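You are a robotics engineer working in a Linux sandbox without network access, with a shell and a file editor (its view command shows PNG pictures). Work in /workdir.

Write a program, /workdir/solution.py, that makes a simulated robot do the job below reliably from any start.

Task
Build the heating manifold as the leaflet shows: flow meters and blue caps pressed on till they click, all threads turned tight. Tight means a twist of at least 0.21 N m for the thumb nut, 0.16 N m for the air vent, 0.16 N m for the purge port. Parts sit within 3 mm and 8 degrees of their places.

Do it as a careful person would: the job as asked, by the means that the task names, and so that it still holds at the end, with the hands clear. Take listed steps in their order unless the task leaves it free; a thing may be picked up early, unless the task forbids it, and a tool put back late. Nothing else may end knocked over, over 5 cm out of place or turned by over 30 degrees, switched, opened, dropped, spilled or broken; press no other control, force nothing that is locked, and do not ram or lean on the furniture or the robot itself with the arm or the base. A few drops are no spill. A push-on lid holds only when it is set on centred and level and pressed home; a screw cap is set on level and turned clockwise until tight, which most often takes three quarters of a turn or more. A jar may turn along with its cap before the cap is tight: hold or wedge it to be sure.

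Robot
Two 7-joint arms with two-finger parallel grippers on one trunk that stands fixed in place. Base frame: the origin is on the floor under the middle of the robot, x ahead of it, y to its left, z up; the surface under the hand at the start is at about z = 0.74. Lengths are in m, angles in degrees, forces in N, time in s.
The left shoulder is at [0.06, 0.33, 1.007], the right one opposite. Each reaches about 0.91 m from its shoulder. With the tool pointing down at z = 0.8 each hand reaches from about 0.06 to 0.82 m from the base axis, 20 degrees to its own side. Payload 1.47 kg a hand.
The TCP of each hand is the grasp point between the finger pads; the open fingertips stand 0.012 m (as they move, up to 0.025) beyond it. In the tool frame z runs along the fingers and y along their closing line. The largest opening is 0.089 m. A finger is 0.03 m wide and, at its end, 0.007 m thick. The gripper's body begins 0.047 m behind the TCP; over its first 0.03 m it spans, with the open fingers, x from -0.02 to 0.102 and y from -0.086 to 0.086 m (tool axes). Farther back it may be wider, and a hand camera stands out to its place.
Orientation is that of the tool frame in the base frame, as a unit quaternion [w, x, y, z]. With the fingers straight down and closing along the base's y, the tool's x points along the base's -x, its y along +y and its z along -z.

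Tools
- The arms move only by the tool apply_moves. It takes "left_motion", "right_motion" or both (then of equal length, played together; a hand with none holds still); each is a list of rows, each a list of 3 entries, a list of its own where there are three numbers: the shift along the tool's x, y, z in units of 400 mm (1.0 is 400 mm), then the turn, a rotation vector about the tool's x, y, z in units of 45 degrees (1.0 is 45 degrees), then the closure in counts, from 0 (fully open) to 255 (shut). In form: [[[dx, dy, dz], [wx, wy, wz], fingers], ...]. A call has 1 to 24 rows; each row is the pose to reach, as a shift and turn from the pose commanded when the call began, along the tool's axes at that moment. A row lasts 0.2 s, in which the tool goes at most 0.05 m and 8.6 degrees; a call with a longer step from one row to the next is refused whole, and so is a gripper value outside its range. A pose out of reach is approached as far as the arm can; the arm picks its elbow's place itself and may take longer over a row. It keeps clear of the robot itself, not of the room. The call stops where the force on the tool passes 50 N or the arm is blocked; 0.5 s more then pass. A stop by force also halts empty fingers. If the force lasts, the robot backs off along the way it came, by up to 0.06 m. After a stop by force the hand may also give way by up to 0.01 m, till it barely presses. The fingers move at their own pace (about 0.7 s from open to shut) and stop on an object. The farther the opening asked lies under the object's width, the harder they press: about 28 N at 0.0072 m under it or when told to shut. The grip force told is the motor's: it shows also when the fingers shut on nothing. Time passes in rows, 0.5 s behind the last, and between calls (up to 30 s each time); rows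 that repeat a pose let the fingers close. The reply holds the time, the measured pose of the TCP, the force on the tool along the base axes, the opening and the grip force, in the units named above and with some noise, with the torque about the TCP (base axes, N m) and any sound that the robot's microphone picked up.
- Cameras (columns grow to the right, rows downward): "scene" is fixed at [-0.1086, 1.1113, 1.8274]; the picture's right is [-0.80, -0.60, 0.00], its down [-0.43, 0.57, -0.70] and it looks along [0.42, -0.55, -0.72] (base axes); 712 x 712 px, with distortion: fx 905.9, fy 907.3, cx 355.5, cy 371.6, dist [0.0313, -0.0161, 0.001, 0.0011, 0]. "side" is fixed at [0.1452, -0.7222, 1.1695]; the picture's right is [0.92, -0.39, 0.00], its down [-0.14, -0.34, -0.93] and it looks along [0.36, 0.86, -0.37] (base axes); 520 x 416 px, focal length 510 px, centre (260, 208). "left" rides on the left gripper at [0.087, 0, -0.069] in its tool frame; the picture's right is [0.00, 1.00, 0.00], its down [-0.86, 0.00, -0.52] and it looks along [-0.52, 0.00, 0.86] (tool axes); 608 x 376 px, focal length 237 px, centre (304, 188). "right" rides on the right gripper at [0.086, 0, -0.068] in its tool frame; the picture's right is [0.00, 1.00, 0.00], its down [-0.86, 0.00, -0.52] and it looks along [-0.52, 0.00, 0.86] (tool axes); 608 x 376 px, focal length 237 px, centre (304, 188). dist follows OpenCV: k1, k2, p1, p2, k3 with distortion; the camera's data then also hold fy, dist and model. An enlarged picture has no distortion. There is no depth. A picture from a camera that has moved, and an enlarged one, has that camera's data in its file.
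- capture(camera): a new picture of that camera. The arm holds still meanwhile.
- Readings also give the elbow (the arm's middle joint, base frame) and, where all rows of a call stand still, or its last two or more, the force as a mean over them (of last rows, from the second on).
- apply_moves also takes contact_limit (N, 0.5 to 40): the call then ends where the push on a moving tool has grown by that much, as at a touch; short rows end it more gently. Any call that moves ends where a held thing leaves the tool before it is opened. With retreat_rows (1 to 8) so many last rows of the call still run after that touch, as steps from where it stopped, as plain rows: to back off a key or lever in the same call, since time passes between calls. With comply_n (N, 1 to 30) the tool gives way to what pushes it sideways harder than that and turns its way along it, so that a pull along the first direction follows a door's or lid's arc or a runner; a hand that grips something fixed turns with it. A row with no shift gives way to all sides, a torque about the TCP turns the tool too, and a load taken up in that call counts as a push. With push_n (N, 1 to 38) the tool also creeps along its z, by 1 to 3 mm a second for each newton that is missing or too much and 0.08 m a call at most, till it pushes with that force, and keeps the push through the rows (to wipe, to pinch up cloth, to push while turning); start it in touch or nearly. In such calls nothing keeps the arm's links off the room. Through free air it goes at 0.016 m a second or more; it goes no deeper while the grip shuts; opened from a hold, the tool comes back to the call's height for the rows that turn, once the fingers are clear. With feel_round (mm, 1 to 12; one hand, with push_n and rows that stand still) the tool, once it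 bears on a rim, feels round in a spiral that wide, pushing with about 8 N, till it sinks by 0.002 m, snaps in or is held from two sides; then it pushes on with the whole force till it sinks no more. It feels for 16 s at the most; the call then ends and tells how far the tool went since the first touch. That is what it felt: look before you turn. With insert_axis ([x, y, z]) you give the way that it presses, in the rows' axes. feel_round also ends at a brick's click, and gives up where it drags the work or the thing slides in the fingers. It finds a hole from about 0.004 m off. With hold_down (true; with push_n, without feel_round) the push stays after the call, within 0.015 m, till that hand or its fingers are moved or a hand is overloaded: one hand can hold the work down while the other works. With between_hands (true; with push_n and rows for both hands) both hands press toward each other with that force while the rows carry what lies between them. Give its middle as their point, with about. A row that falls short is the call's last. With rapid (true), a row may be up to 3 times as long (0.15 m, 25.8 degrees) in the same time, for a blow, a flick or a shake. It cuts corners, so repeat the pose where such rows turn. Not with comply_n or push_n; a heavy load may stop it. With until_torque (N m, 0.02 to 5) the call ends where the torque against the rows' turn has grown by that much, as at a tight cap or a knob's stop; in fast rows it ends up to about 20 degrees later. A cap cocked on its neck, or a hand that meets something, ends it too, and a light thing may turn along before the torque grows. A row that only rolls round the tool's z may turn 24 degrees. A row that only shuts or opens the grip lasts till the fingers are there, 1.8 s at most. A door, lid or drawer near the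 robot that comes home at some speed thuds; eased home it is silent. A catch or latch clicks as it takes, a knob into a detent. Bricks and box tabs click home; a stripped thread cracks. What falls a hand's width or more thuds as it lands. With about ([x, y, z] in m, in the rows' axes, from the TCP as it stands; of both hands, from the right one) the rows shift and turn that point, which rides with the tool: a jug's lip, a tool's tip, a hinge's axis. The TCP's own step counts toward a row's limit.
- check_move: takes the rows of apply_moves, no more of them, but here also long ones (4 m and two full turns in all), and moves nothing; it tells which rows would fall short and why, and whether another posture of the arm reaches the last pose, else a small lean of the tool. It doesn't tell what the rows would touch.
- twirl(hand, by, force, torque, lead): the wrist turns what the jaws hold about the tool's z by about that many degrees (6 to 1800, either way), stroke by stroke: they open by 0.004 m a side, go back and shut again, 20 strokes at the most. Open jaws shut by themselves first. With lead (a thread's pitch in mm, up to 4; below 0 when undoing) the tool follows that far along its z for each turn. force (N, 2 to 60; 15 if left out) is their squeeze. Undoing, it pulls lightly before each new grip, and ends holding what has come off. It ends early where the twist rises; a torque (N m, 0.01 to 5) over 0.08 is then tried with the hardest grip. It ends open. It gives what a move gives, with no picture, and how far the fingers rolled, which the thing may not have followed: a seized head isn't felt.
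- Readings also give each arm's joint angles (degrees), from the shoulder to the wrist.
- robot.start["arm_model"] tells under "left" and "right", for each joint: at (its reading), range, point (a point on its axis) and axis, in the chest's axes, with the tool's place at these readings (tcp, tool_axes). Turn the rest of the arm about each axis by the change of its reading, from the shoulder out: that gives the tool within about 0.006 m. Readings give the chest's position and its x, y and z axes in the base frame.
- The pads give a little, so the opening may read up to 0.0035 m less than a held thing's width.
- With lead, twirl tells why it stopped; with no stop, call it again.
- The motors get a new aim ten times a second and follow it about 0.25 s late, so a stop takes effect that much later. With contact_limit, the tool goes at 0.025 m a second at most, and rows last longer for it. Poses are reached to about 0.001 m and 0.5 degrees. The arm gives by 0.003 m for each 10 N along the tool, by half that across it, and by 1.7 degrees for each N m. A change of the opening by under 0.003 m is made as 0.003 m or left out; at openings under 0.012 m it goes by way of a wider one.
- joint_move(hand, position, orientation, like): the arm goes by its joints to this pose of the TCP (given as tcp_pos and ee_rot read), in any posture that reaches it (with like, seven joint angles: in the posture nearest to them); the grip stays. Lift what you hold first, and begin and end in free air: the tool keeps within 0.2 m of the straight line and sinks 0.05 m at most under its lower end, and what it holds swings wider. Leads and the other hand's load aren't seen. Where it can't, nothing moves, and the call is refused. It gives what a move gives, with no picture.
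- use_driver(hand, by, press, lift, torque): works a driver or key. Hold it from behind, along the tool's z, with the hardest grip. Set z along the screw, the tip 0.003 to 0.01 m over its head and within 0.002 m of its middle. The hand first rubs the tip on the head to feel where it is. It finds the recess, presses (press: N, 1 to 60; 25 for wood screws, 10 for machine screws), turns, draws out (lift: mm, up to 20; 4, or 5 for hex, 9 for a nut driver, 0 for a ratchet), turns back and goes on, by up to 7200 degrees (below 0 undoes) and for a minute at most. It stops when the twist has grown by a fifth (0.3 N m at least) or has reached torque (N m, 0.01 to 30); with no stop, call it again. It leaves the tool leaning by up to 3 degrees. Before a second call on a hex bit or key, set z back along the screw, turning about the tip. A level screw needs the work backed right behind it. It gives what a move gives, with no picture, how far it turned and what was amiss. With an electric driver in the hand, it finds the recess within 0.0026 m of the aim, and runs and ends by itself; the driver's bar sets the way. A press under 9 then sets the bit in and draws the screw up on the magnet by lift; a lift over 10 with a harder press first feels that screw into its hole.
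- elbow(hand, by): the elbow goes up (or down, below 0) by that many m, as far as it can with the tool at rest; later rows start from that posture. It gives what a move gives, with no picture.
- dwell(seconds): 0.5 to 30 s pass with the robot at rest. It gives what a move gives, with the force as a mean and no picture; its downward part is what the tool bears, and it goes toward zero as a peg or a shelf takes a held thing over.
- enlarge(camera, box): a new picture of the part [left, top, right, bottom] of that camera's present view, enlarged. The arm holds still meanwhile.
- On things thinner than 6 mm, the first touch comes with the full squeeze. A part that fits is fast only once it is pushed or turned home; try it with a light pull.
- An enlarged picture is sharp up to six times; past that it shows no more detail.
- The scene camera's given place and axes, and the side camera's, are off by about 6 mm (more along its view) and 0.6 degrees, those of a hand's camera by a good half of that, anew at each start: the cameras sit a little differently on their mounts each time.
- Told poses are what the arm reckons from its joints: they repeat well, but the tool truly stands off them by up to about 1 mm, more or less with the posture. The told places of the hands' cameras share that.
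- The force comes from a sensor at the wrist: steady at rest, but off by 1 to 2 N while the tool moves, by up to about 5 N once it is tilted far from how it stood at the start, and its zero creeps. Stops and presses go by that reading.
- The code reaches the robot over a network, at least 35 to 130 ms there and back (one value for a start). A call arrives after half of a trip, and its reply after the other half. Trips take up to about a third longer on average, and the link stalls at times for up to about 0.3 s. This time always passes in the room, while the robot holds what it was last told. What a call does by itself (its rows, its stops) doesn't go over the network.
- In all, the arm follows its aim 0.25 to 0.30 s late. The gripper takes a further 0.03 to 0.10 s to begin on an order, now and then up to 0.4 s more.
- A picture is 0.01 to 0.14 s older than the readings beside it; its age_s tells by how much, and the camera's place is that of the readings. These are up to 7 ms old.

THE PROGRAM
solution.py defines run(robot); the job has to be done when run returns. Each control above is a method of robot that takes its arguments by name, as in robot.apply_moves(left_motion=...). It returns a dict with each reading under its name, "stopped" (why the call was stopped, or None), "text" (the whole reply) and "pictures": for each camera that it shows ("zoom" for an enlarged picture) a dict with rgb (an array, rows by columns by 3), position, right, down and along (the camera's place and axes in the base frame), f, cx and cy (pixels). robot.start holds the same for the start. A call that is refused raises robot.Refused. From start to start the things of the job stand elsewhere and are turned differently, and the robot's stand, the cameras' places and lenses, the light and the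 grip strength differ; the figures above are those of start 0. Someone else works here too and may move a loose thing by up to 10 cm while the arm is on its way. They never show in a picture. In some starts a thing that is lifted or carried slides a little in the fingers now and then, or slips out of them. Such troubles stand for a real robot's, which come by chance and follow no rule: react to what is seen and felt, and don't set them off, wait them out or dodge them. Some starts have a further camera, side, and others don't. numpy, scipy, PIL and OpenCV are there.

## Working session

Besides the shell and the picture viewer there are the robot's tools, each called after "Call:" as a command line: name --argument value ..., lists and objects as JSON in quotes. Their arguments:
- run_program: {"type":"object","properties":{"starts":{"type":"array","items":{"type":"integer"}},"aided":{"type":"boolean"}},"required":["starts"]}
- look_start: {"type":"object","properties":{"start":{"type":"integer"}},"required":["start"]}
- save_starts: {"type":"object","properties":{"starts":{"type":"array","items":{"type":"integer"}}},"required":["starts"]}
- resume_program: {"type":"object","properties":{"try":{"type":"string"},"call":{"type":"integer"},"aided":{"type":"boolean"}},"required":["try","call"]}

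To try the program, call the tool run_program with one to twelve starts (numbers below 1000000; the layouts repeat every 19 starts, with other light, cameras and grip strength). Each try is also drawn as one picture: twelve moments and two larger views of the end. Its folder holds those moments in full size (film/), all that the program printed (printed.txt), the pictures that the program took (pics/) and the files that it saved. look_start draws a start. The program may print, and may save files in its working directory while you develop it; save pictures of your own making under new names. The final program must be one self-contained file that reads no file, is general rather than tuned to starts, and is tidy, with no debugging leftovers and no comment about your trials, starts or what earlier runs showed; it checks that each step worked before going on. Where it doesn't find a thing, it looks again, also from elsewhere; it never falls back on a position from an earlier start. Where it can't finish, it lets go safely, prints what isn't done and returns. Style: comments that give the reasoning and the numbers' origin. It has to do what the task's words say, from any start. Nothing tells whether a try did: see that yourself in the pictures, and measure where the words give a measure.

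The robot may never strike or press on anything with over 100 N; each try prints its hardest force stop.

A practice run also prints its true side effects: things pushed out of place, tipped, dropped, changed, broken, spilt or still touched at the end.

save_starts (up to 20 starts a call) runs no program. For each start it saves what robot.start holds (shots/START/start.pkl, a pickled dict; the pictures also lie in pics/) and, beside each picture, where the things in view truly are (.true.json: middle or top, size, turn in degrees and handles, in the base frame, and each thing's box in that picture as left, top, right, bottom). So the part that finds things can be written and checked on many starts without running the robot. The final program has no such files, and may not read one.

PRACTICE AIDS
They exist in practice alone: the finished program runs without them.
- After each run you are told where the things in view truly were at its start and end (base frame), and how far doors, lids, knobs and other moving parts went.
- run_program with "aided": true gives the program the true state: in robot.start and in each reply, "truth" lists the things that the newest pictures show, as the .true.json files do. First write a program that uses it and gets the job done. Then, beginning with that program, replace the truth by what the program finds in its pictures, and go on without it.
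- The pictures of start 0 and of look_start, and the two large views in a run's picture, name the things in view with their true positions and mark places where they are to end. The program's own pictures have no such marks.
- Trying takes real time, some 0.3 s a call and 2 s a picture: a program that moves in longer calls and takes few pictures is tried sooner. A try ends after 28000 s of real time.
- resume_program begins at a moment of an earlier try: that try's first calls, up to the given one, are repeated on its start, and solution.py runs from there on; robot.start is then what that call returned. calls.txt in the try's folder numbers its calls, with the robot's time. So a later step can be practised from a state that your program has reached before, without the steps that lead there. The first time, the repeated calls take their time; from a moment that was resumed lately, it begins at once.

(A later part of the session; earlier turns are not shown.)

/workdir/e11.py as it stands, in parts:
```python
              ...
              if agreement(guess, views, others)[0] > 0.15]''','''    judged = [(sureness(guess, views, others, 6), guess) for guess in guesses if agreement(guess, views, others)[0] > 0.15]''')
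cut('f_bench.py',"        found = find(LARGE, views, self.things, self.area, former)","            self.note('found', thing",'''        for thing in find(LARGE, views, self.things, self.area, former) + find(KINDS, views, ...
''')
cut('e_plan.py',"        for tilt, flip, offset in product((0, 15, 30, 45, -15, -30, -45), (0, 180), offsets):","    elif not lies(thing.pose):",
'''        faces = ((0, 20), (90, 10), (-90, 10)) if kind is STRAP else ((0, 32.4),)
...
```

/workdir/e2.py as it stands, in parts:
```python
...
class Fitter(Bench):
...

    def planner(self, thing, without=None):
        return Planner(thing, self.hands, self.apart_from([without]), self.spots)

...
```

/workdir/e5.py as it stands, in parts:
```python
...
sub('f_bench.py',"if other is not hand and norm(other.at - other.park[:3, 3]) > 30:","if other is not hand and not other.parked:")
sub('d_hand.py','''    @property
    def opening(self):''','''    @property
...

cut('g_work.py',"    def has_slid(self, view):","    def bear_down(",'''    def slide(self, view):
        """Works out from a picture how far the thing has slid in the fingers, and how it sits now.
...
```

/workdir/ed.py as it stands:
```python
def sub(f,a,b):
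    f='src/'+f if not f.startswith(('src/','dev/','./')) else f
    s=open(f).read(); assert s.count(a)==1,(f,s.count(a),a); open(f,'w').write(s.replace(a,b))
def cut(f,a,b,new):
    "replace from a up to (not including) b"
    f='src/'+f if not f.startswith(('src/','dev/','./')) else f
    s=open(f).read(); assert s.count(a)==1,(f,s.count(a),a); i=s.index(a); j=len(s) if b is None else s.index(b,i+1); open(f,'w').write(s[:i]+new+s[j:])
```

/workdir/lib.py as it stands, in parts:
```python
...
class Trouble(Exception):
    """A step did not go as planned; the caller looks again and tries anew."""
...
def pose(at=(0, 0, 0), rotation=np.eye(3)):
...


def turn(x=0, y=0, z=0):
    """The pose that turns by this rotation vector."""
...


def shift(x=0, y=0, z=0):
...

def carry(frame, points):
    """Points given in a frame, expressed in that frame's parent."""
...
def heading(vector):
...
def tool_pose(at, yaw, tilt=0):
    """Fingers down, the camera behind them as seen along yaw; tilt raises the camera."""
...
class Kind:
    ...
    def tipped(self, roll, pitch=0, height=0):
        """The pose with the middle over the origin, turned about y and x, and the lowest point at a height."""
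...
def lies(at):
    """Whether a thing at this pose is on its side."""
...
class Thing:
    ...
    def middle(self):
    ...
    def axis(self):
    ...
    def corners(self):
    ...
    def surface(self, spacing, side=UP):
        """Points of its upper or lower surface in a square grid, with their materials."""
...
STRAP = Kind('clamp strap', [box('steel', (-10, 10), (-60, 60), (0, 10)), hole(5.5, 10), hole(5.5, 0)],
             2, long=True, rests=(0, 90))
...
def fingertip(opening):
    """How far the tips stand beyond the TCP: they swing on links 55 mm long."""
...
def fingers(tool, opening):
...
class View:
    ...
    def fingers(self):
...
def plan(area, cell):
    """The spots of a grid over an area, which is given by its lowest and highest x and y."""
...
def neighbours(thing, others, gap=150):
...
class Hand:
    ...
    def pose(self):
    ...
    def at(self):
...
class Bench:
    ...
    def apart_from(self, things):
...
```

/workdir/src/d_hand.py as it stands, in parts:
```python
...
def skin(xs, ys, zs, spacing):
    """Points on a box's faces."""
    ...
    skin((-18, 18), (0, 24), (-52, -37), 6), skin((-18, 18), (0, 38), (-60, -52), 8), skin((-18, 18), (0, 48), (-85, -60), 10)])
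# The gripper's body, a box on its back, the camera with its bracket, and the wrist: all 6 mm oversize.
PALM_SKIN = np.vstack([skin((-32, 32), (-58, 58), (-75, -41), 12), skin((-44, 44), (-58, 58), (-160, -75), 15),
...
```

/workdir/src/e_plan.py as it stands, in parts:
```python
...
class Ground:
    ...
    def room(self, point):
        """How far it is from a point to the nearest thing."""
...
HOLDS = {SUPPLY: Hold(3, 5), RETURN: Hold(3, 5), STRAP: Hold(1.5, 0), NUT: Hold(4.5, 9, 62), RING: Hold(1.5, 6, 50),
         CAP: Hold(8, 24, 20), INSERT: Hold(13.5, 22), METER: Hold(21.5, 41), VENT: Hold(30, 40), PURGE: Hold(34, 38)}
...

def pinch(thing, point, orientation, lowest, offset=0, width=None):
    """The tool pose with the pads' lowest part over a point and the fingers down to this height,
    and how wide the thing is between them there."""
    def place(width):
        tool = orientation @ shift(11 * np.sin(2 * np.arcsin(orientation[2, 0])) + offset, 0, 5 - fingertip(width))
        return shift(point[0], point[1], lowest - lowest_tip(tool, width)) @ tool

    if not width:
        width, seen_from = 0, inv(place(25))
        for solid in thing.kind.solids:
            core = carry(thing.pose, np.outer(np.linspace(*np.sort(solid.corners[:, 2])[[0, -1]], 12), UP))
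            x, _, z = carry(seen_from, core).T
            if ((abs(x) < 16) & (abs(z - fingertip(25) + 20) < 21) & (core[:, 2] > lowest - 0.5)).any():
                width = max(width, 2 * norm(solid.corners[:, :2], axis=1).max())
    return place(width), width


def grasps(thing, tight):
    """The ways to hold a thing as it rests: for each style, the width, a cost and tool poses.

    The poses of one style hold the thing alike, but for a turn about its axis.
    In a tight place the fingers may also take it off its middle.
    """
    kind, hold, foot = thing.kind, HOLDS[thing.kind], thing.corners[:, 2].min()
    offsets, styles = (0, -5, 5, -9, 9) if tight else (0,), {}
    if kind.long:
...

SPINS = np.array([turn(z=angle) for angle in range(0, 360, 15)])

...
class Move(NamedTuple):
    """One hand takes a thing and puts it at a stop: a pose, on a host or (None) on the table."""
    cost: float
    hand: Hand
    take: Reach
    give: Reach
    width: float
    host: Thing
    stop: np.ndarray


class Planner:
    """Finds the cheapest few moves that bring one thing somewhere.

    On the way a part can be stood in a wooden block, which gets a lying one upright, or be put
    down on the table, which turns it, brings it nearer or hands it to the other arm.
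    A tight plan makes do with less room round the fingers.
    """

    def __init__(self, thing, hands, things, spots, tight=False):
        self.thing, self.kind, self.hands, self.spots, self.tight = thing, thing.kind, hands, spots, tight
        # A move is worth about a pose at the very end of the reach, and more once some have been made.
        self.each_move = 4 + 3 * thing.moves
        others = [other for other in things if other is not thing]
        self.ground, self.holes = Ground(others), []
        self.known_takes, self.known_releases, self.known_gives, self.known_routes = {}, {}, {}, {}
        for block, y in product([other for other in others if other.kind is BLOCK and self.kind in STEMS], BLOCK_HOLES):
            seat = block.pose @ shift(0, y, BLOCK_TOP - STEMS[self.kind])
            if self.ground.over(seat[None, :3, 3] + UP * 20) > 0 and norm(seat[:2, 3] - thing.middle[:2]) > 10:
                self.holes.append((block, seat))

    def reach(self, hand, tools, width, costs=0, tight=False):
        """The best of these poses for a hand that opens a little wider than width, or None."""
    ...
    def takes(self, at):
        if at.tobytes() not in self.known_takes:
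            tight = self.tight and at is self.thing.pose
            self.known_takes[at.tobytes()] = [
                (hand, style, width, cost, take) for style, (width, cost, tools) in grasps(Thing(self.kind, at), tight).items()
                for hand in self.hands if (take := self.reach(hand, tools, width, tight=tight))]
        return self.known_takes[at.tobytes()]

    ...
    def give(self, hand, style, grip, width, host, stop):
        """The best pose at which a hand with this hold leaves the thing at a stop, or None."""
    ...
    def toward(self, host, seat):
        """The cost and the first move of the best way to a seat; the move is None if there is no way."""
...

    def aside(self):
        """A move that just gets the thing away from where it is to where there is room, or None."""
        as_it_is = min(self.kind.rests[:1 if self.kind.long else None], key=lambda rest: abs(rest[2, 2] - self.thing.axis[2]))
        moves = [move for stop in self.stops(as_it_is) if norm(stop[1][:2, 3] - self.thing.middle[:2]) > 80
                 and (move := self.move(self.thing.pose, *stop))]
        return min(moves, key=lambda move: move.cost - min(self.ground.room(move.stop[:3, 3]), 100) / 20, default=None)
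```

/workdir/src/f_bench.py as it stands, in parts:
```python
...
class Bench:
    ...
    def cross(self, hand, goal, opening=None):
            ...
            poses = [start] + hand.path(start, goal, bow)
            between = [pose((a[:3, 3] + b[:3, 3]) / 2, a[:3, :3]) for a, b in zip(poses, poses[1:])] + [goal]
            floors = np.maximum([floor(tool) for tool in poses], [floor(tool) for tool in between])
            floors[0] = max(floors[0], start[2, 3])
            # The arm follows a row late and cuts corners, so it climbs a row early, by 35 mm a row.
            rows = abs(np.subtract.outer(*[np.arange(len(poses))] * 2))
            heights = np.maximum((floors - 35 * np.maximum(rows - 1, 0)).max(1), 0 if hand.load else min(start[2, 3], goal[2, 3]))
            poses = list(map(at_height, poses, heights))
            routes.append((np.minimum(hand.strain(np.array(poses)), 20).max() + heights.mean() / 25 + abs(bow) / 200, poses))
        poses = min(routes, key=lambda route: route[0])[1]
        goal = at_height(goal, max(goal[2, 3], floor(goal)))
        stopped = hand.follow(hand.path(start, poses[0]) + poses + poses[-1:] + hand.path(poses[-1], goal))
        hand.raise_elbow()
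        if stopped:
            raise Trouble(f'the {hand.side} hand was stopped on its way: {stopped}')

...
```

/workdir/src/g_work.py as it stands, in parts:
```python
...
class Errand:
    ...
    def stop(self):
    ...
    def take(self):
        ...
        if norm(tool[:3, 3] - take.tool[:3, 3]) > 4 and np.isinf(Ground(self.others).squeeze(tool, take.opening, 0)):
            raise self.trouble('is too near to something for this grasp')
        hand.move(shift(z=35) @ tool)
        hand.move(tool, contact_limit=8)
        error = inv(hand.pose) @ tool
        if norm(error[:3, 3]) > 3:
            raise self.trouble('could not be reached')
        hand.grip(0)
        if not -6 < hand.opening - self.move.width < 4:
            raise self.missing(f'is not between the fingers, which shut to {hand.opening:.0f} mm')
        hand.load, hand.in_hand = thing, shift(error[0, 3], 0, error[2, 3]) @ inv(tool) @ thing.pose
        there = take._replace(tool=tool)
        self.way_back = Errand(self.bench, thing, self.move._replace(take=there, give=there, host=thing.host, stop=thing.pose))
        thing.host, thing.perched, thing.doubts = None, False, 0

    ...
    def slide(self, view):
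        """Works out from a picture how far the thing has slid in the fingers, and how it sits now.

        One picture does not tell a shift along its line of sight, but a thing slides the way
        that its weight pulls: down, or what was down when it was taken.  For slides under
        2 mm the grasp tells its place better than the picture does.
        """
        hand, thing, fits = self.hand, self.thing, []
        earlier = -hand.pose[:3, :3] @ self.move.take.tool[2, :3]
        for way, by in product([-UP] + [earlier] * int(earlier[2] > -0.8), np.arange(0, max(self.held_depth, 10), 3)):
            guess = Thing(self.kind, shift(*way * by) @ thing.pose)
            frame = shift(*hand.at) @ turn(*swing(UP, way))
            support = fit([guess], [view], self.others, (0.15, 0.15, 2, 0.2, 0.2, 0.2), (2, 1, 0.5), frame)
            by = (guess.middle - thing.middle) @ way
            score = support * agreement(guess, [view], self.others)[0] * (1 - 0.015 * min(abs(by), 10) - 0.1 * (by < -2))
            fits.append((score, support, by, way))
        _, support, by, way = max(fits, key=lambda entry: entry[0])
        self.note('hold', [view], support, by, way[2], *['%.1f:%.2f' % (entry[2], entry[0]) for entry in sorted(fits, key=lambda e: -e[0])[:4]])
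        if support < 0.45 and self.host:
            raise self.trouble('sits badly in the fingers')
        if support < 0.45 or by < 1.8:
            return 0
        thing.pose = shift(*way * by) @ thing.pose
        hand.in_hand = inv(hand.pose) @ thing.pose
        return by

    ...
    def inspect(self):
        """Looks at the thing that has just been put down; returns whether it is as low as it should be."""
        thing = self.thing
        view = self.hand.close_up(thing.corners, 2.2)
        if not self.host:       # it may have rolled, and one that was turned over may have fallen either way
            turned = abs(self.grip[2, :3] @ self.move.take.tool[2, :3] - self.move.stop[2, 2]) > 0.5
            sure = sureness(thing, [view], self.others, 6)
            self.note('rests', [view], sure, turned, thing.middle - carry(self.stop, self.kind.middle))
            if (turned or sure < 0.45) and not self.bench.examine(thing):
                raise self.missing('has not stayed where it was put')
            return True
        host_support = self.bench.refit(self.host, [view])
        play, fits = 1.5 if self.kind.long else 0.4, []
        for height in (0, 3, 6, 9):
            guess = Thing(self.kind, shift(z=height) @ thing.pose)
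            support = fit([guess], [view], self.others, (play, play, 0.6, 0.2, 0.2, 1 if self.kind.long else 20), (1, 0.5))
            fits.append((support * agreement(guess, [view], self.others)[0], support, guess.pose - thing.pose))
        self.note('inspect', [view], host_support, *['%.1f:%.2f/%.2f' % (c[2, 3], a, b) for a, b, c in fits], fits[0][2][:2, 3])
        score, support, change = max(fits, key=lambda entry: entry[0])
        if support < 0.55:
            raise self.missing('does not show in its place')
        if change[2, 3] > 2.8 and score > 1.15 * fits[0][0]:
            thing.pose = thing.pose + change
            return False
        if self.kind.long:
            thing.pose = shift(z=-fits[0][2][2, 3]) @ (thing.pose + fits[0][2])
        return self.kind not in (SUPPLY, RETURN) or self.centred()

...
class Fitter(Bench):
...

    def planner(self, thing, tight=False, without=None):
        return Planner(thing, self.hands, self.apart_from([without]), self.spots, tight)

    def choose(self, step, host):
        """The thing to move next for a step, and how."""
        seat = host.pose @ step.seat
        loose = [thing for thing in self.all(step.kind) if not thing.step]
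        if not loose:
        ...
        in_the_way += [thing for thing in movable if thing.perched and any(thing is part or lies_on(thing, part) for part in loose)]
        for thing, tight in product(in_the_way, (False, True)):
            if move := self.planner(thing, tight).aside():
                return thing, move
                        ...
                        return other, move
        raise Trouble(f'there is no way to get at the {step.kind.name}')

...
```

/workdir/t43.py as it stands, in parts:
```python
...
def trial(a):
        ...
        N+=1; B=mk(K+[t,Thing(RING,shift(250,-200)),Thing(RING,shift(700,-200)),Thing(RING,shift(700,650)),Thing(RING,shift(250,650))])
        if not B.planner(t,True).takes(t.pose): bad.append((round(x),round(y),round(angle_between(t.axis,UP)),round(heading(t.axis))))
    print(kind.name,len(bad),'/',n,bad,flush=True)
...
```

```bash
cd /workdir && cat > e12.py <<'EOF'
from ed import *
cut('d_hand.py',"# The gripper's body, a box","@cache",'''# The gripper's body (its first 30 mm from the task text), a box on its back, the camera with its
# bracket, and the wrist: 3 to 6 mm oversize.
PALM_SKIN = np.vstack([skin((-22, 22), (-58, 58), (-75, -44), 8), skin((-33, 33), (-58, 58), (-100, -75), 10),
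                       skin((-44, 44), (-58, 58), (-160, -100), 15), skin((-63, -33), (-30, 30), (-124, -74), 10),
                       skin((80, 116), (-22, 22), (-104, -57), 9), skin((44, 100), (-12, 12), (-150, -85), 12),
                       skin((-55, 55), (-55, 55), (-320, -160), 28)])


''')
sub('f_bench.py',"+ heights.mean() / 25 + abs(bow) / 200, poses))","+ heights.mean() / (8 if hand.load else 25) + abs(bow) / 200, poses))")
EOF
python3 e12.py && time python3 t43.py
```

```text
flow meter 10 / 25 [(-7, -69, 180, 92), (-13, -91, 180, 35), (9, -39, 94, -100), (11, 94, 180, -98), (5, 81, 0, 0), (-7, 42, 94, -116), (-1, 65, 94, -48), (-5, 9, 94, 73), (-95, 57, 94, -82), (-11, 150, 0, 0)]
thumb nut 3 / 25 [(93, 58, 90, 179), (74, -50, 0, 0), (-9, -88, 0, 0)]
valve insert 14 / 25 [(-99, 35, 90, 42), (94, 131, 74, -169), (1, 3, 90, 135), (-13, 29, 90, 149), (-92, -112, 90, -33), (6, -79, 74, 33), (-5, -49, 90, -66), (4, 79, 90, -50), (1, 58, 90, 141), (5, -64, 90, -10), (-68, -89, 0, 0), (8, -64, 90, -52), (-4, -39, 90, -74), (10, -23, 90, -174)]
lock ring 9 / 25 [(-10, -80, 0, 0), (3, -77, 0, 0), (11, -65, 0, 0), (8, -50, 0, 0), (95, 4, 90, 11), (72, -98, 0, 0), (-11, 57, 0, 0), (23, 170, 90, -62), (-2, 60, 0, 0)]
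valve cap 6 / 25 [(5, 93, 0, 0), (-93, 108, 90, -53), (3, 86, 90, 124), (3, -60, 0, 0), (3, -17, 90, 61), (-95, -1, 90, 45)]
purge port 8 / 25 [(-3, 79, 90, -104), (10, 86, 180, -170), (-75, 4, 180, -174), (-5, -79, 180, -147), (3, -53, 90, 142), (73, -57, 180, -94), (-5, 50, 90, -41), (-3, 36, 90, 105)]
air vent 5 / 25 [(1, 51, 90, -122), (-8, -21, 90, 64), (-4, 85, 0, 0), (-4, 78, 0, 0), (-10, -26, 90, -74)]
real	0m29.706s
user	0m51.817s
sys	0m0.890s
```

```bash
cd /workdir && cat > e13.py <<'EOF'
from ed import *
cut('e_plan.py',"def grasps(thing, tight):","SPINS = np.array",'''def grasps(thing):
    """The ways to hold a thing as it rests: for each style, the width, a cost and tool poses.

    The poses of one style hold the thing alike, but for a turn about its axis.
    """
    kind, hold, foot, styles = thing.kind, HOLDS[thing.kind], thing.corners[:, 2].min(), {}
    if kind.long:
        faces, alongs = (((0, 20), (90, 10), (-90, 10)), (0, -30, 30)) if kind is STRAP else (((0, 32.4),), (0,))
        for (roll, width), tilt, yaw, along in product(faces, (0, 15, 30, 45, -15, -30, -45), (90, 270), alongs):
            tool, _ = pinch(thing, (0, hold.station + along), tool_pose((0, 0, 0), yaw, tilt), hold.tips - kind.low[2], width)
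            styles[tilt, yaw, along, roll] = width, 5 * bool(along), [thing.pose @ inv(kind.tipped(roll)) @ tool]
    elif not lies(thing.pose):
        upright = thing.axis[2] > 0
        point = carry(thing.pose, (0, 0, hold.tips if upright else hold.station + 8))
        centred = Thing(kind, shift(*-point[:2]) @ thing.pose)
        for tilt in (0, 15, 25, 35, 45, -15, -30, -45) + (() if upright else (58, -58)):
            tool, width = pinch(centred, (0, 0), tool_pose((0, 0, 0), 0, tilt), max(point[2], foot + 1.2))
            styles[tilt, upright] = width, 0, shift(*point[:2]) @ SPINS @ tool
    else:
        for tilt, flip, along in product((0, 20, 35, 45, 55, -20, -35, -45, -55), (0, 180), (0, 8, -22)):
            if 6 <= hold.station + along <= kind.high[2] - 5:
                point = carry(thing.pose, (0, 0, hold.station + along))
                orientation = tool_pose((0, 0, 0), heading(thing.axis) + flip, tilt)
                tool, width = pinch(thing, point, orientation, max(foot + 1.2, point[2] - 12))
                styles[tilt, flip, along] = width, max(abs(tilt) - 45, 0) / 10 + 2 * (tilt < 0) + 2 * bool(along), [tool]
    return {style: grasp for style, grasp in styles.items() if grasp[0] >= 10}


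def snatches(thing):
    """Rough holds from above, for a tight place: at any yaw, off the middle, or leaning toward a finger.

    Yields the width, a cost and the tool pose.  The pads must reach below the widest part.
    """
    points = np.vstack([thing.corners, thing.surface(2)[0]])
    foot, top = points[:, 2].min(), points[:, 2].max()
    highest = thing.middle[2] - 2.5 if lies(thing.pose) else top - 5
    for yaw, offset, roll in product(range(0, 360, 15), (0, -5, 5, -10, 10), (0, -10, 10, -20, 20)):
        level = tool_pose(thing.middle, yaw) @ shift(offset)
        local = carry(inv(level), points)
        ys = local[abs(local[:, 0]) < 16, 1]
        width, rise = np.ptp(ys), np.ptp(ys) * abs(np.sin(np.radians(roll))) / 2
        for height, cost in ((foot + 1.5 + 1.5 * rise, 0), (highest - rise, 1)):
            if width < 80 and foot + 1 < height - rise and height + rise <= highest + 0.1:
                tips = shift(z=height - thing.middle[2]) @ level @ shift(y=ys.min() + width / 2) @ turn(x=roll)
                yield width, cost + abs(offset) / 4 + abs(roll) / 8 + width / 20, tips @ shift(z=-fingertip(width))


''')
sub('e_plan.py',"def pinch(thing, point, orientation, lowest, offset=0, width=None):","def pinch(thing, point, orientation, lowest, width=None):")
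sub('e_plan.py',"np.arcsin(orientation[2, 0])) + offset, 0,","np.arcsin(orientation[2, 0])), 0,")
sub('e_plan.py',"    stop: np.ndarray\n","    stop: np.ndarray\n    rough: bool = False     # the thing may turn in the fingers\n")
sub('e_plan.py',"    A tight plan makes do with less room round the fingers.\n","")
sub('e_plan.py','''spots, tight=False):
        self.thing, self.kind, self.hands, self.spots, self.tight = thing, thing.kind, hands, spots, tight''','''spots):
        self.thing, self.kind, self.hands, self.spots = thing, thing.kind, hands, spots''')
cut('e_plan.py',"            tight = self.tight and at is self.thing.pose","        return self.known_takes",'''            self.known_takes[at.tobytes()] = [
                (hand, style, width, cost, take) for style, (width, cost, tools) in grasps(Thing(self.kind, at)).items()
                for hand in self.hands if (take := self.reach(hand, tools, width))]
''')
cut('e_plan.py',"    def aside(self):",None,'''    def aside(self):
        """A move that just gets the thing away from where it is to where there is room, or None."""
        as_it_is = min(self.kind.rests[:1 if self.kind.long else None], key=lambda rest: abs(rest[2, 2] - self.thing.axis[2]))
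        stops = [stop for _, stop in self.stops(as_it_is) if norm(stop[:2, 3] - self.thing.middle[:2]) > 80]
        moves = [move for stop in stops if (move := self.move(self.thing.pose, None, stop))] or self.snatch(stops)
        return min(moves, key=lambda move: move.cost - min(self.ground.room(move.stop[:3, 3]), 100) / 20, default=None)

    def snatch(self, stops):
        """Rough moves with each hand's best hold.  The thing is let go with the fingers straight down."""
        moves, holds = [], [] if self.kind.long else list(snatches(self.thing))
        for hand in self.hands:
            takes = [(take, width) for width, cost, tool in holds if (take := self.reach(hand, tool, width, cost, tight=True))]
            for take, width in sorted(takes, key=lambda pair: pair[0].cost)[:1]:
                tool = tool_pose((0, 0, 0), 0)
                held = Thing(self.kind, tool @ inv(take.tool) @ self.thing.pose)
                tool = shift(*-held.middle[:2], max(-held.corners[:, 2].min(), fingertip(width) + 1.1)) @ tool
                moves += [Move(take.cost + give.cost, hand, take, give, width, None, stop, rough=True) for stop in stops
                          if (give := self.reach(hand, shift(*carry(stop, self.kind.middle)[:2]) @ SPINS @ tool, width))]
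        return moves
''')
sub('g_work.py','''    def planner(self, thing, tight=False, without=None):
        return Planner(thing, self.hands, self.apart_from([without]), self.spots, tight)''','''    def planner(self, thing, without=None):
        return Planner(thing, self.hands, self.apart_from([without]), self.spots)''')
cut('g_work.py',"        for thing, tight in product(in_the_way","        raise Trouble(f'there is no way",'''        for thing in in_the_way:
            if move := self.planner(thing).aside():
                return thing, move
        _, move, thing = min([(*self.planner(thing).toward(host, seat), thing) for thing in loose], key=lambda plan: plan[0])
        if move:
            return thing, move
        # None can be got there as it lies.  What hems it in goes to where there is more room, or it does itself.
        for thing in loose:
            hemming = [] if self.planner(thing).takes(thing.pose) else [
                other for other in neighbours(thing, movable, 40) if self.planner(thing, other).takes(thing.pose)]
            for other in hemming + [thing]:
                if move := self.planner(other).aside():
                    return other, move
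''')
sub('g_work.py',"        if not -6 < hand.opening - self.move.width < 4:","        if not (5 if self.move.rough else self.move.width - 6) < hand.opening < self.move.width + 4:")
sub('g_work.py',"            if (turned or sure < 0.45) and not","            if (turned or self.move.rough or sure < 0.45) and not")
sub('g_work.py',"        hand, thing, fits = self.hand, self.thing, []\n        earlier","        if self.move.rough:\n            return 0\n        hand, thing, fits = self.hand, self.thing, []\n        earlier")
sub('./t43.py',"if not B.planner(t,True).takes(t.pose):","if not B.planner(t).aside():")
EOF
python3 e13.py && time python3 t43.py && python3 t41.py | sed 's/np.float64//g' | tail -2
```

```text
thumb nut 2 / 25 [(74, -50, 0, 0), (-9, -88, 0, 0)]
flow meter 3 / 25 [(9, -39, 94, -100), (-7, 42, 94, -116), (-1, 65, 94, -48)]
lock ring 2 / 25 [(-10, -80, 0, 0), (3, -77, 0, 0)]
valve insert 2 / 25 [(6, -79, 74, 33), (4, 79, 90, -50)]
valve cap 2 / 25 [(5, 93, 0, 0), (3, 86, 90, 124)]
purge port 2 / 25 [(-3, 79, 90, -104), (10, 86, 180, -170)]
air vent 0 / 25 []
   flow meter [463.64 141.55  18.51] 4.402386016973839 58.08309092430791 [-0. -0. -1.] [[ -0.    -0.    -1.  ]
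 [479.75 -89.56  36.57]] [451.07 -90.    11.59] 1.7307186126708984
real	1m53.655s
user	3m19.013s
sys	0m0.934s
```

```bash
cd /workdir && ls && wc -l src/*.py
```

```text
S.pkl
base.py
build.py
cal.pkl
cal0.npy
casts.npy
col.pkl
dev
e1.py
e10.py
e11.py
e12.py
e13.py
e2.py
e3.py
e4.py
e5.py
e6.py
e7.py
e8.py
e9.py
ed.py
exp.py
fit0.py
found.pkl
lg.sh
lib.py
mont.py
off.py
pics
plot.py
runs
shots
show.py
solution.py
src
start0
sv.py
sv2.py
t1.py
t10.py
t11.py
t12.py
t13.py
t14.py
t15.py
t16.py
t17.py
t18.py
t19.py
t2.py
t20.py
t21.py
t22.py
t23.py
t24.py
t25.py
t26.py
t3.py
t30.py
t31.py
t32.py
t33.py
t34.py
t35.py
t36.py
t37.py
t38.py
t39.py
t4.py
t40.py
t41.py
t42.py
t43.py
t5.py
t6.py
t7.py
t8.py
t9.py
top.py
tr.sh
v
x3.npy
   80 src/a_base.py
  197 src/b_shapes.py
  238 src/c_fit.py
  264 src/c_search.py
  199 src/d_hand.py
  284 src/e_plan.py
  183 src/f_bench.py
  431 src/g_work.py
 1876 total
```

```bash
cd /workdir && cat src/a_base.py src/b_shapes.py
```

```text
"""Builds the heating manifold that the leaflet shows.

Lengths are in mm, angles in degrees and forces in N.  The world frame is the
base frame with z counted from the table top.  A pose is a 4 x 4 matrix.
"""
from collections import Counter
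from contextlib import suppress
from copy import copy
from functools import cache, cached_property
from itertools import chain, cycle, product
from typing import NamedTuple

import cv2
import numpy as np
from numpy.linalg import inv, norm
from scipy import ndimage
from scipy.spatial import ConvexHull
from scipy.spatial.transform import Rotation

TABLE = np.array([0.0, 0.0, 740.0])     # the world's origin in the base frame (task text)
UP = np.array([0.0, 0.0, 1.0])


class Trouble(Exception):
    """A step did not go as planned; the caller looks again and tries anew."""


# ------------------------------------------------------------------ geometry

def pose(at=(0, 0, 0), rotation=np.eye(3)):
    result = np.eye(4)
    result[:3, :3], result[:3, 3] = rotation, at
    return result


def turn(x=0, y=0, z=0):
    """The pose that turns by this rotation vector."""
    return pose(rotation=Rotation.from_rotvec([x, y, z], degrees=True).as_matrix())


def shift(x=0, y=0, z=0):
    return pose((x, y, z))


def carry(frame, points):
    """Points given in a frame, expressed in that frame's parent."""
    return np.asarray(points) @ frame[:3, :3].T + frame[:3, 3]


def rotation_vector(frame):
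    return Rotation.from_matrix(frame[:3, :3]).as_rotvec(degrees=True)


def heading(vector):
    return np.degrees(np.arctan2(vector[1], vector[0]))


def angle_between(a, b):
    return np.degrees(np.arctan2(norm(np.cross(a, b)), np.dot(a, b)))


def wrap(angle):
    return (angle + 180) % 360 - 180


def swing(a, b):
    """The shortest turn that takes direction a to direction b, as a rotation vector."""
    axis = np.cross(a, b)
    return axis / (norm(axis) + 1e-12) * angle_between(a, b)


def tool_pose(at, yaw, tilt=0):
    """Fingers down, the camera behind them as seen along yaw; tilt raises the camera."""
    return shift(*at) @ turn(z=yaw) @ turn(y=tilt + 180)


def lean_and_yaw(tool):
    """Splits a tool's orientation into its lean from straight down and its yaw."""
    lean = swing(-UP, tool[:3, 2])
    return lean, heading(-(turn(*-lean) @ tool)[:3, 0])


# -------------------------------------------------------------------- shapes
# Every thing is a few convex solids.  Their sizes were measured in close pictures.

MATERIALS = ('table', 'brass', 'steel', 'red', 'blue', 'black', 'sheet', 'wood', 'paper', 'hole', 'unsure')


class Solid:
    def __init__(self, material, corners):
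        self.material, self.corners = MATERIALS.index(material), np.array(corners, float)
        planes = ConvexHull(self.corners).equations
        self.planes = planes[np.unique(planes.round(3), axis=0, return_index=True)[1]]
        self.middle = (self.corners.min(0) + self.corners.max(0)) / 2
        self.radius = norm(self.corners - self.middle, axis=1).max()


def box(material, xs, ys, zs, at=np.eye(4)):
    return Solid(material, carry(at, [(x, y, z) for x in xs for y in ys for z in zs]))


def lathe(material, *profile, sides=24, at=np.eye(4)):
    """A solid of revolution from (radius, height) pairs; with six sides, a flat faces x."""
    angles = (np.arange(sides) + 0.5) * 2 * np.pi / sides
    return Solid(material, carry(at, [(r * np.cos(a), r * np.sin(a), z) for r, z in profile for a in angles]))


def rod(material, radius, low, high, **options):
    return lathe(material, (radius, low), (radius, high), **options)


def hole(radius, height, at=np.eye(4)):
    """A hole shows as a dark disc on the face that it opens in."""
    return rod('hole', radius, height - 0.05, height + 0.05, at=at)


def cast(origin, rays, things):
    """For each ray: how far along it the first solid is, which one that is, and its material."""
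    reach = np.full(len(rays), np.inf)
    struck, material = np.full(len(rays), None), np.zeros(len(rays), int)
    squares = (rays ** 2).sum(1)
    for thing in things:
        start, local = carry(inv(thing.pose), origin), rays @ thing.pose[:3, :3]
        for solid in thing.kind.solids:
            gap = solid.middle - start
            near = np.flatnonzero(gap @ gap - (local @ gap) ** 2 / squares < solid.radius ** 2)
            if not len(near):
                continue
            rate = local[near] @ solid.planes[:, :3].T + 1e-12
            meet = -(solid.planes[:, :3] @ start + solid.planes[:, 3]) / rate
            enter = np.where(rate < 0, meet, -np.inf).max(1)
            first = (enter > 0) & (enter < np.where(rate > 0, meet, np.inf).min(1)) & (enter < reach[near])
            near = near[first]
            reach[near], struck[near], material[near] = enter[first], solid, solid.material
    return reach, struck, material


def grid(xs, ys):
    return np.stack(np.meshgrid(xs, ys, indexing='ij'), -1).reshape(-1, 2)


class Kind:
    """What all things of one name share.

    Round parts have their foot at the origin and their axis along z; long ones lie along y.
    rests gives the ways that it can rest on the table as turns about y, the usual one first.
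    """

    def __init__(self, name, solids, count=1, long=False, rests=(0,)):
        self.name, self.solids, self.count, self.long = name, solids, count, long
        self.corners = np.vstack([solid.corners for solid in solids])
        self.low, self.high = self.corners.min(0), self.corners.max(0)
        self.middle = np.array([0, 0, (self.low[2] + self.high[2]) / 2])
        self.radius = norm(self.corners - self.middle, axis=1).max()
        self.rolls, self.rests = rests, [self.tipped(angle) for angle in rests]

    def tipped(self, roll, pitch=0, height=0):
        """The pose with the middle over the origin, turned about y and x, and the lowest point at a height."""
        turned = turn(x=pitch) @ turn(y=roll) @ shift(*-self.middle)
        return shift(z=height - carry(turned, self.corners)[:, 2].min()) @ turned


def lies(at):
    """Whether a thing at this pose is on its side."""
    return abs(at[2, 2]) < 0.7


class Thing:
    def __init__(self, kind, at):
        self.kind, self.pose = kind, at
        self.perched = False        # it happens to rest or lean on another thing
        self.host = None            # the thing that it was put in or on
        self.step = None            # the step of the leaflet that it has completed
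        self.doubts = 0             # how often it was not there when a hand came for it
        self.moves = 0              # how often it has been put down on its way

    @property
    def middle(self):
        return carry(self.pose, self.kind.middle)

    @property
    def axis(self):
        return self.pose[:3, 2]

    @property
    def corners(self):
        return carry(self.pose, self.kind.corners)

    def surface(self, spacing, side=UP):
        """Points of its upper or lower surface in a square grid, with their materials."""
        low, high = self.corners.min(0), self.corners.max(0)
        spots = grid(*(np.arange(low[i] + (high[i] - low[i]) % spacing / 2, high[i], spacing) for i in (0, 1)))
        eye = self.middle + side * 1e5
        rays = np.c_[spots, np.zeros(len(spots))] - eye
        reach, _, material = cast(eye, rays, [self])
        seen = np.isfinite(reach)
        return eye + rays[seen] * reach[seen, None], material[seen]


PORTS = (80, 30, -20, -78)      # along a bar from its middle, from the coloured end on
PORT_TOP = 30                   # over the bar's axis
BAR_SIDEWAYS, BAR_HEIGHT, STUD_OUT, STUD_TOP = 42.3, 32, 122.7, 74      # on the plate
BLOCK_HOLES, BLOCK_TOP = (-90, -30, 30, 90), 18.5


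def bar_solids(colour, outward):
    along = turn(x=-90) @ turn(z=90)
    solids = [Solid('steel', [(x * s, y, z * t) for x, z in ((16, 13.5), (15.3, 15.3), (13.5, 16))
                              for y in (-133, 133) for s in (-1, 1) for t in (-1, 1)]),
              box(colour, (-16.3, 16.3), (-107, 107), (-11, 11)),
              rod('brass', 20.8, 133, 147, sides=6, at=along), rod('brass', 20.8, -147, -133, sides=6, at=along),
              lathe(colour, (15, 147), (15, 164), (13, 166), at=along)]
    for y in PORTS:
        solids += [rod('brass', 14.8, 16, 20, at=shift(y=y)), rod('brass', 10.3, 20, PORT_TOP, at=shift(y=y)),
                   hole(7.1, PORT_TOP, shift(y=y))]
    for y in PORTS[:3]:
        outlet = shift(y=y) @ turn(y=90 * outward)
        solids += [rod('brass', 9.3, 16, 23, sides=6, at=outlet), rod(colour, 8, 23, 35, at=outlet)]
    return solids


def plate_solids():
    solids = [box('sheet', (-75, 75), (-150, 150), (0, 4.5))]
    for end in (shift(y=STUD_OUT), shift(y=-STUD_OUT)):
        solids += [box('steel', (-70, 70), (-10, 10), (4.5, 16), end), rod('steel', 3.8, 16, STUD_TOP, at=end)]
        solids += [box(colour, (side * inner, side * (inner + 5.9)), (-9, 9), (16, 33), end)
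                   for colour, side in (('red', -1), ('blue', 1)) for inner in (18.8, 60)]
    return solids


PLATE = Kind('back plate', plate_solids(), long=True)
BLOCK = Kind('wooden block', [box('wood', (-25, 25), (-120, 120), (0, BLOCK_TOP))]
             + [hole(6.9, BLOCK_TOP, shift(y=y)) for y in BLOCK_HOLES], 2, long=True)
LEAFLET = Kind('leaflet', [box('paper', (0, 2), (-210, 210), (0, 297), turn(y=30)),
                           box('unsure', (6, 230), (-210, 210), (0, 2))], long=True)
SUPPLY = Kind('supply bar', bar_solids('red', -1), long=True, rests=(0, 60))
RETURN = Kind('return bar', bar_solids('blue', 1), long=True, rests=(0, -60))
STRAP = Kind('clamp strap', [box('steel', (-10, 10), (-60, 60), (0, 10)), hole(5.5, 10), hole(5.5, 0)],
             2, long=True, rests=(0, 90))
NUT = Kind('thumb nut', [rod('brass', 9, 0, 4), rod('brass', 14.7, 4, 14), hole(4.5, 14), hole(5, 0)],
           2, rests=(0, 90, 180))
METER = Kind('flow meter', [lathe('brass', (5, 0), (6, 1), (6, 12)), rod('brass', 11.8, 12, 20, sides=6),
                            rod('steel', 7.5, 20, 55), rod('black', 7.5, 55, 58)], 3, rests=(94, 0, 180))
RING = Kind('lock ring', [rod('red', 12.7, 0, 12), rod('unsure', 8.2, -0.1, 12.1)], 3, rests=(0, 90))
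INSERT = Kind('valve insert', [lathe('brass', (5, 0), (6, 1), (6, 12)), lathe('brass', (9.4, 12), (9.4, 22), (8.4, 23)),
                               rod('steel', 2.5, 23, 28)], 3, rests=(0, 90, 74))
CAP = Kind('valve cap', [lathe('blue', (15, 0), (15, 29), (13, 31)), hole(11, 0)], 3, rests=(0, 90, 180))
PURGE = Kind('purge port', [rod('brass', 5.6, 0, 10), rod('steel', 9, 10, 19), rod('steel', 15, 19, 33, sides=6),
                            rod('black', 13, 33, 48)], rests=(90, 0, 180))
VENT = Kind('air vent', [rod('brass', 5.7, 0, 10), rod('brass', 11, 10, 16, sides=6),
                         lathe('brass', (12, 16), (15, 19), (15, 54), (13, 56)), rod('red', 5, 56, 64)],
            rests=(90, 0))
MOUNT = Kind('arm mount', [rod('unsure', 75, 0, 380)])
LARGE = (PLATE, LEAFLET, SUPPLY, RETURN, BLOCK)
KINDS = (*LARGE, STRAP, VENT, METER, PURGE, CAP, NUT, RING, INSERT)


def tongue(half_width, ys, zs, radius):
    """A plate with rounded corners, as the fingers are made of."""
    arc = np.linspace(0, np.pi / 2, 5)
    return Solid('black', [(side * (half_width - radius + radius * np.cos(a)), y, z)
                           for a in arc for side in (-1, 1) for y in ys
                           for z in (zs[1] - radius + radius * np.sin(a), zs[0] + radius - radius * np.sin(a))])


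# A finger, from the middle of its pad's face at the height of its tip: pad, plate, rib and linkage.
FINGER = Kind('finger', [tongue(14.89, (0, 2.13), (-39.6, -1.59), 4.07), tongue(15.39, (2.13, 6.96), (-40, 0), 4.18),
                         tongue(7.37, (6, 13.93), (-50, -7.39), 7.36), box('unsure', (-17, 17), (1, 50), (-80, -37))])


def fingertip(opening):
    """How far the tips stand beyond the TCP: they swing on links 55 mm long."""
    return 12 + np.sqrt(55 ** 2 - (opening / 2 - 8.98) ** 2) - 42.04


def fingers(tool, opening):
    return [Thing(FINGER, tool @ turn(z=side) @ shift(0, opening / 2, fingertip(opening))) for side in (0, 180)]
```

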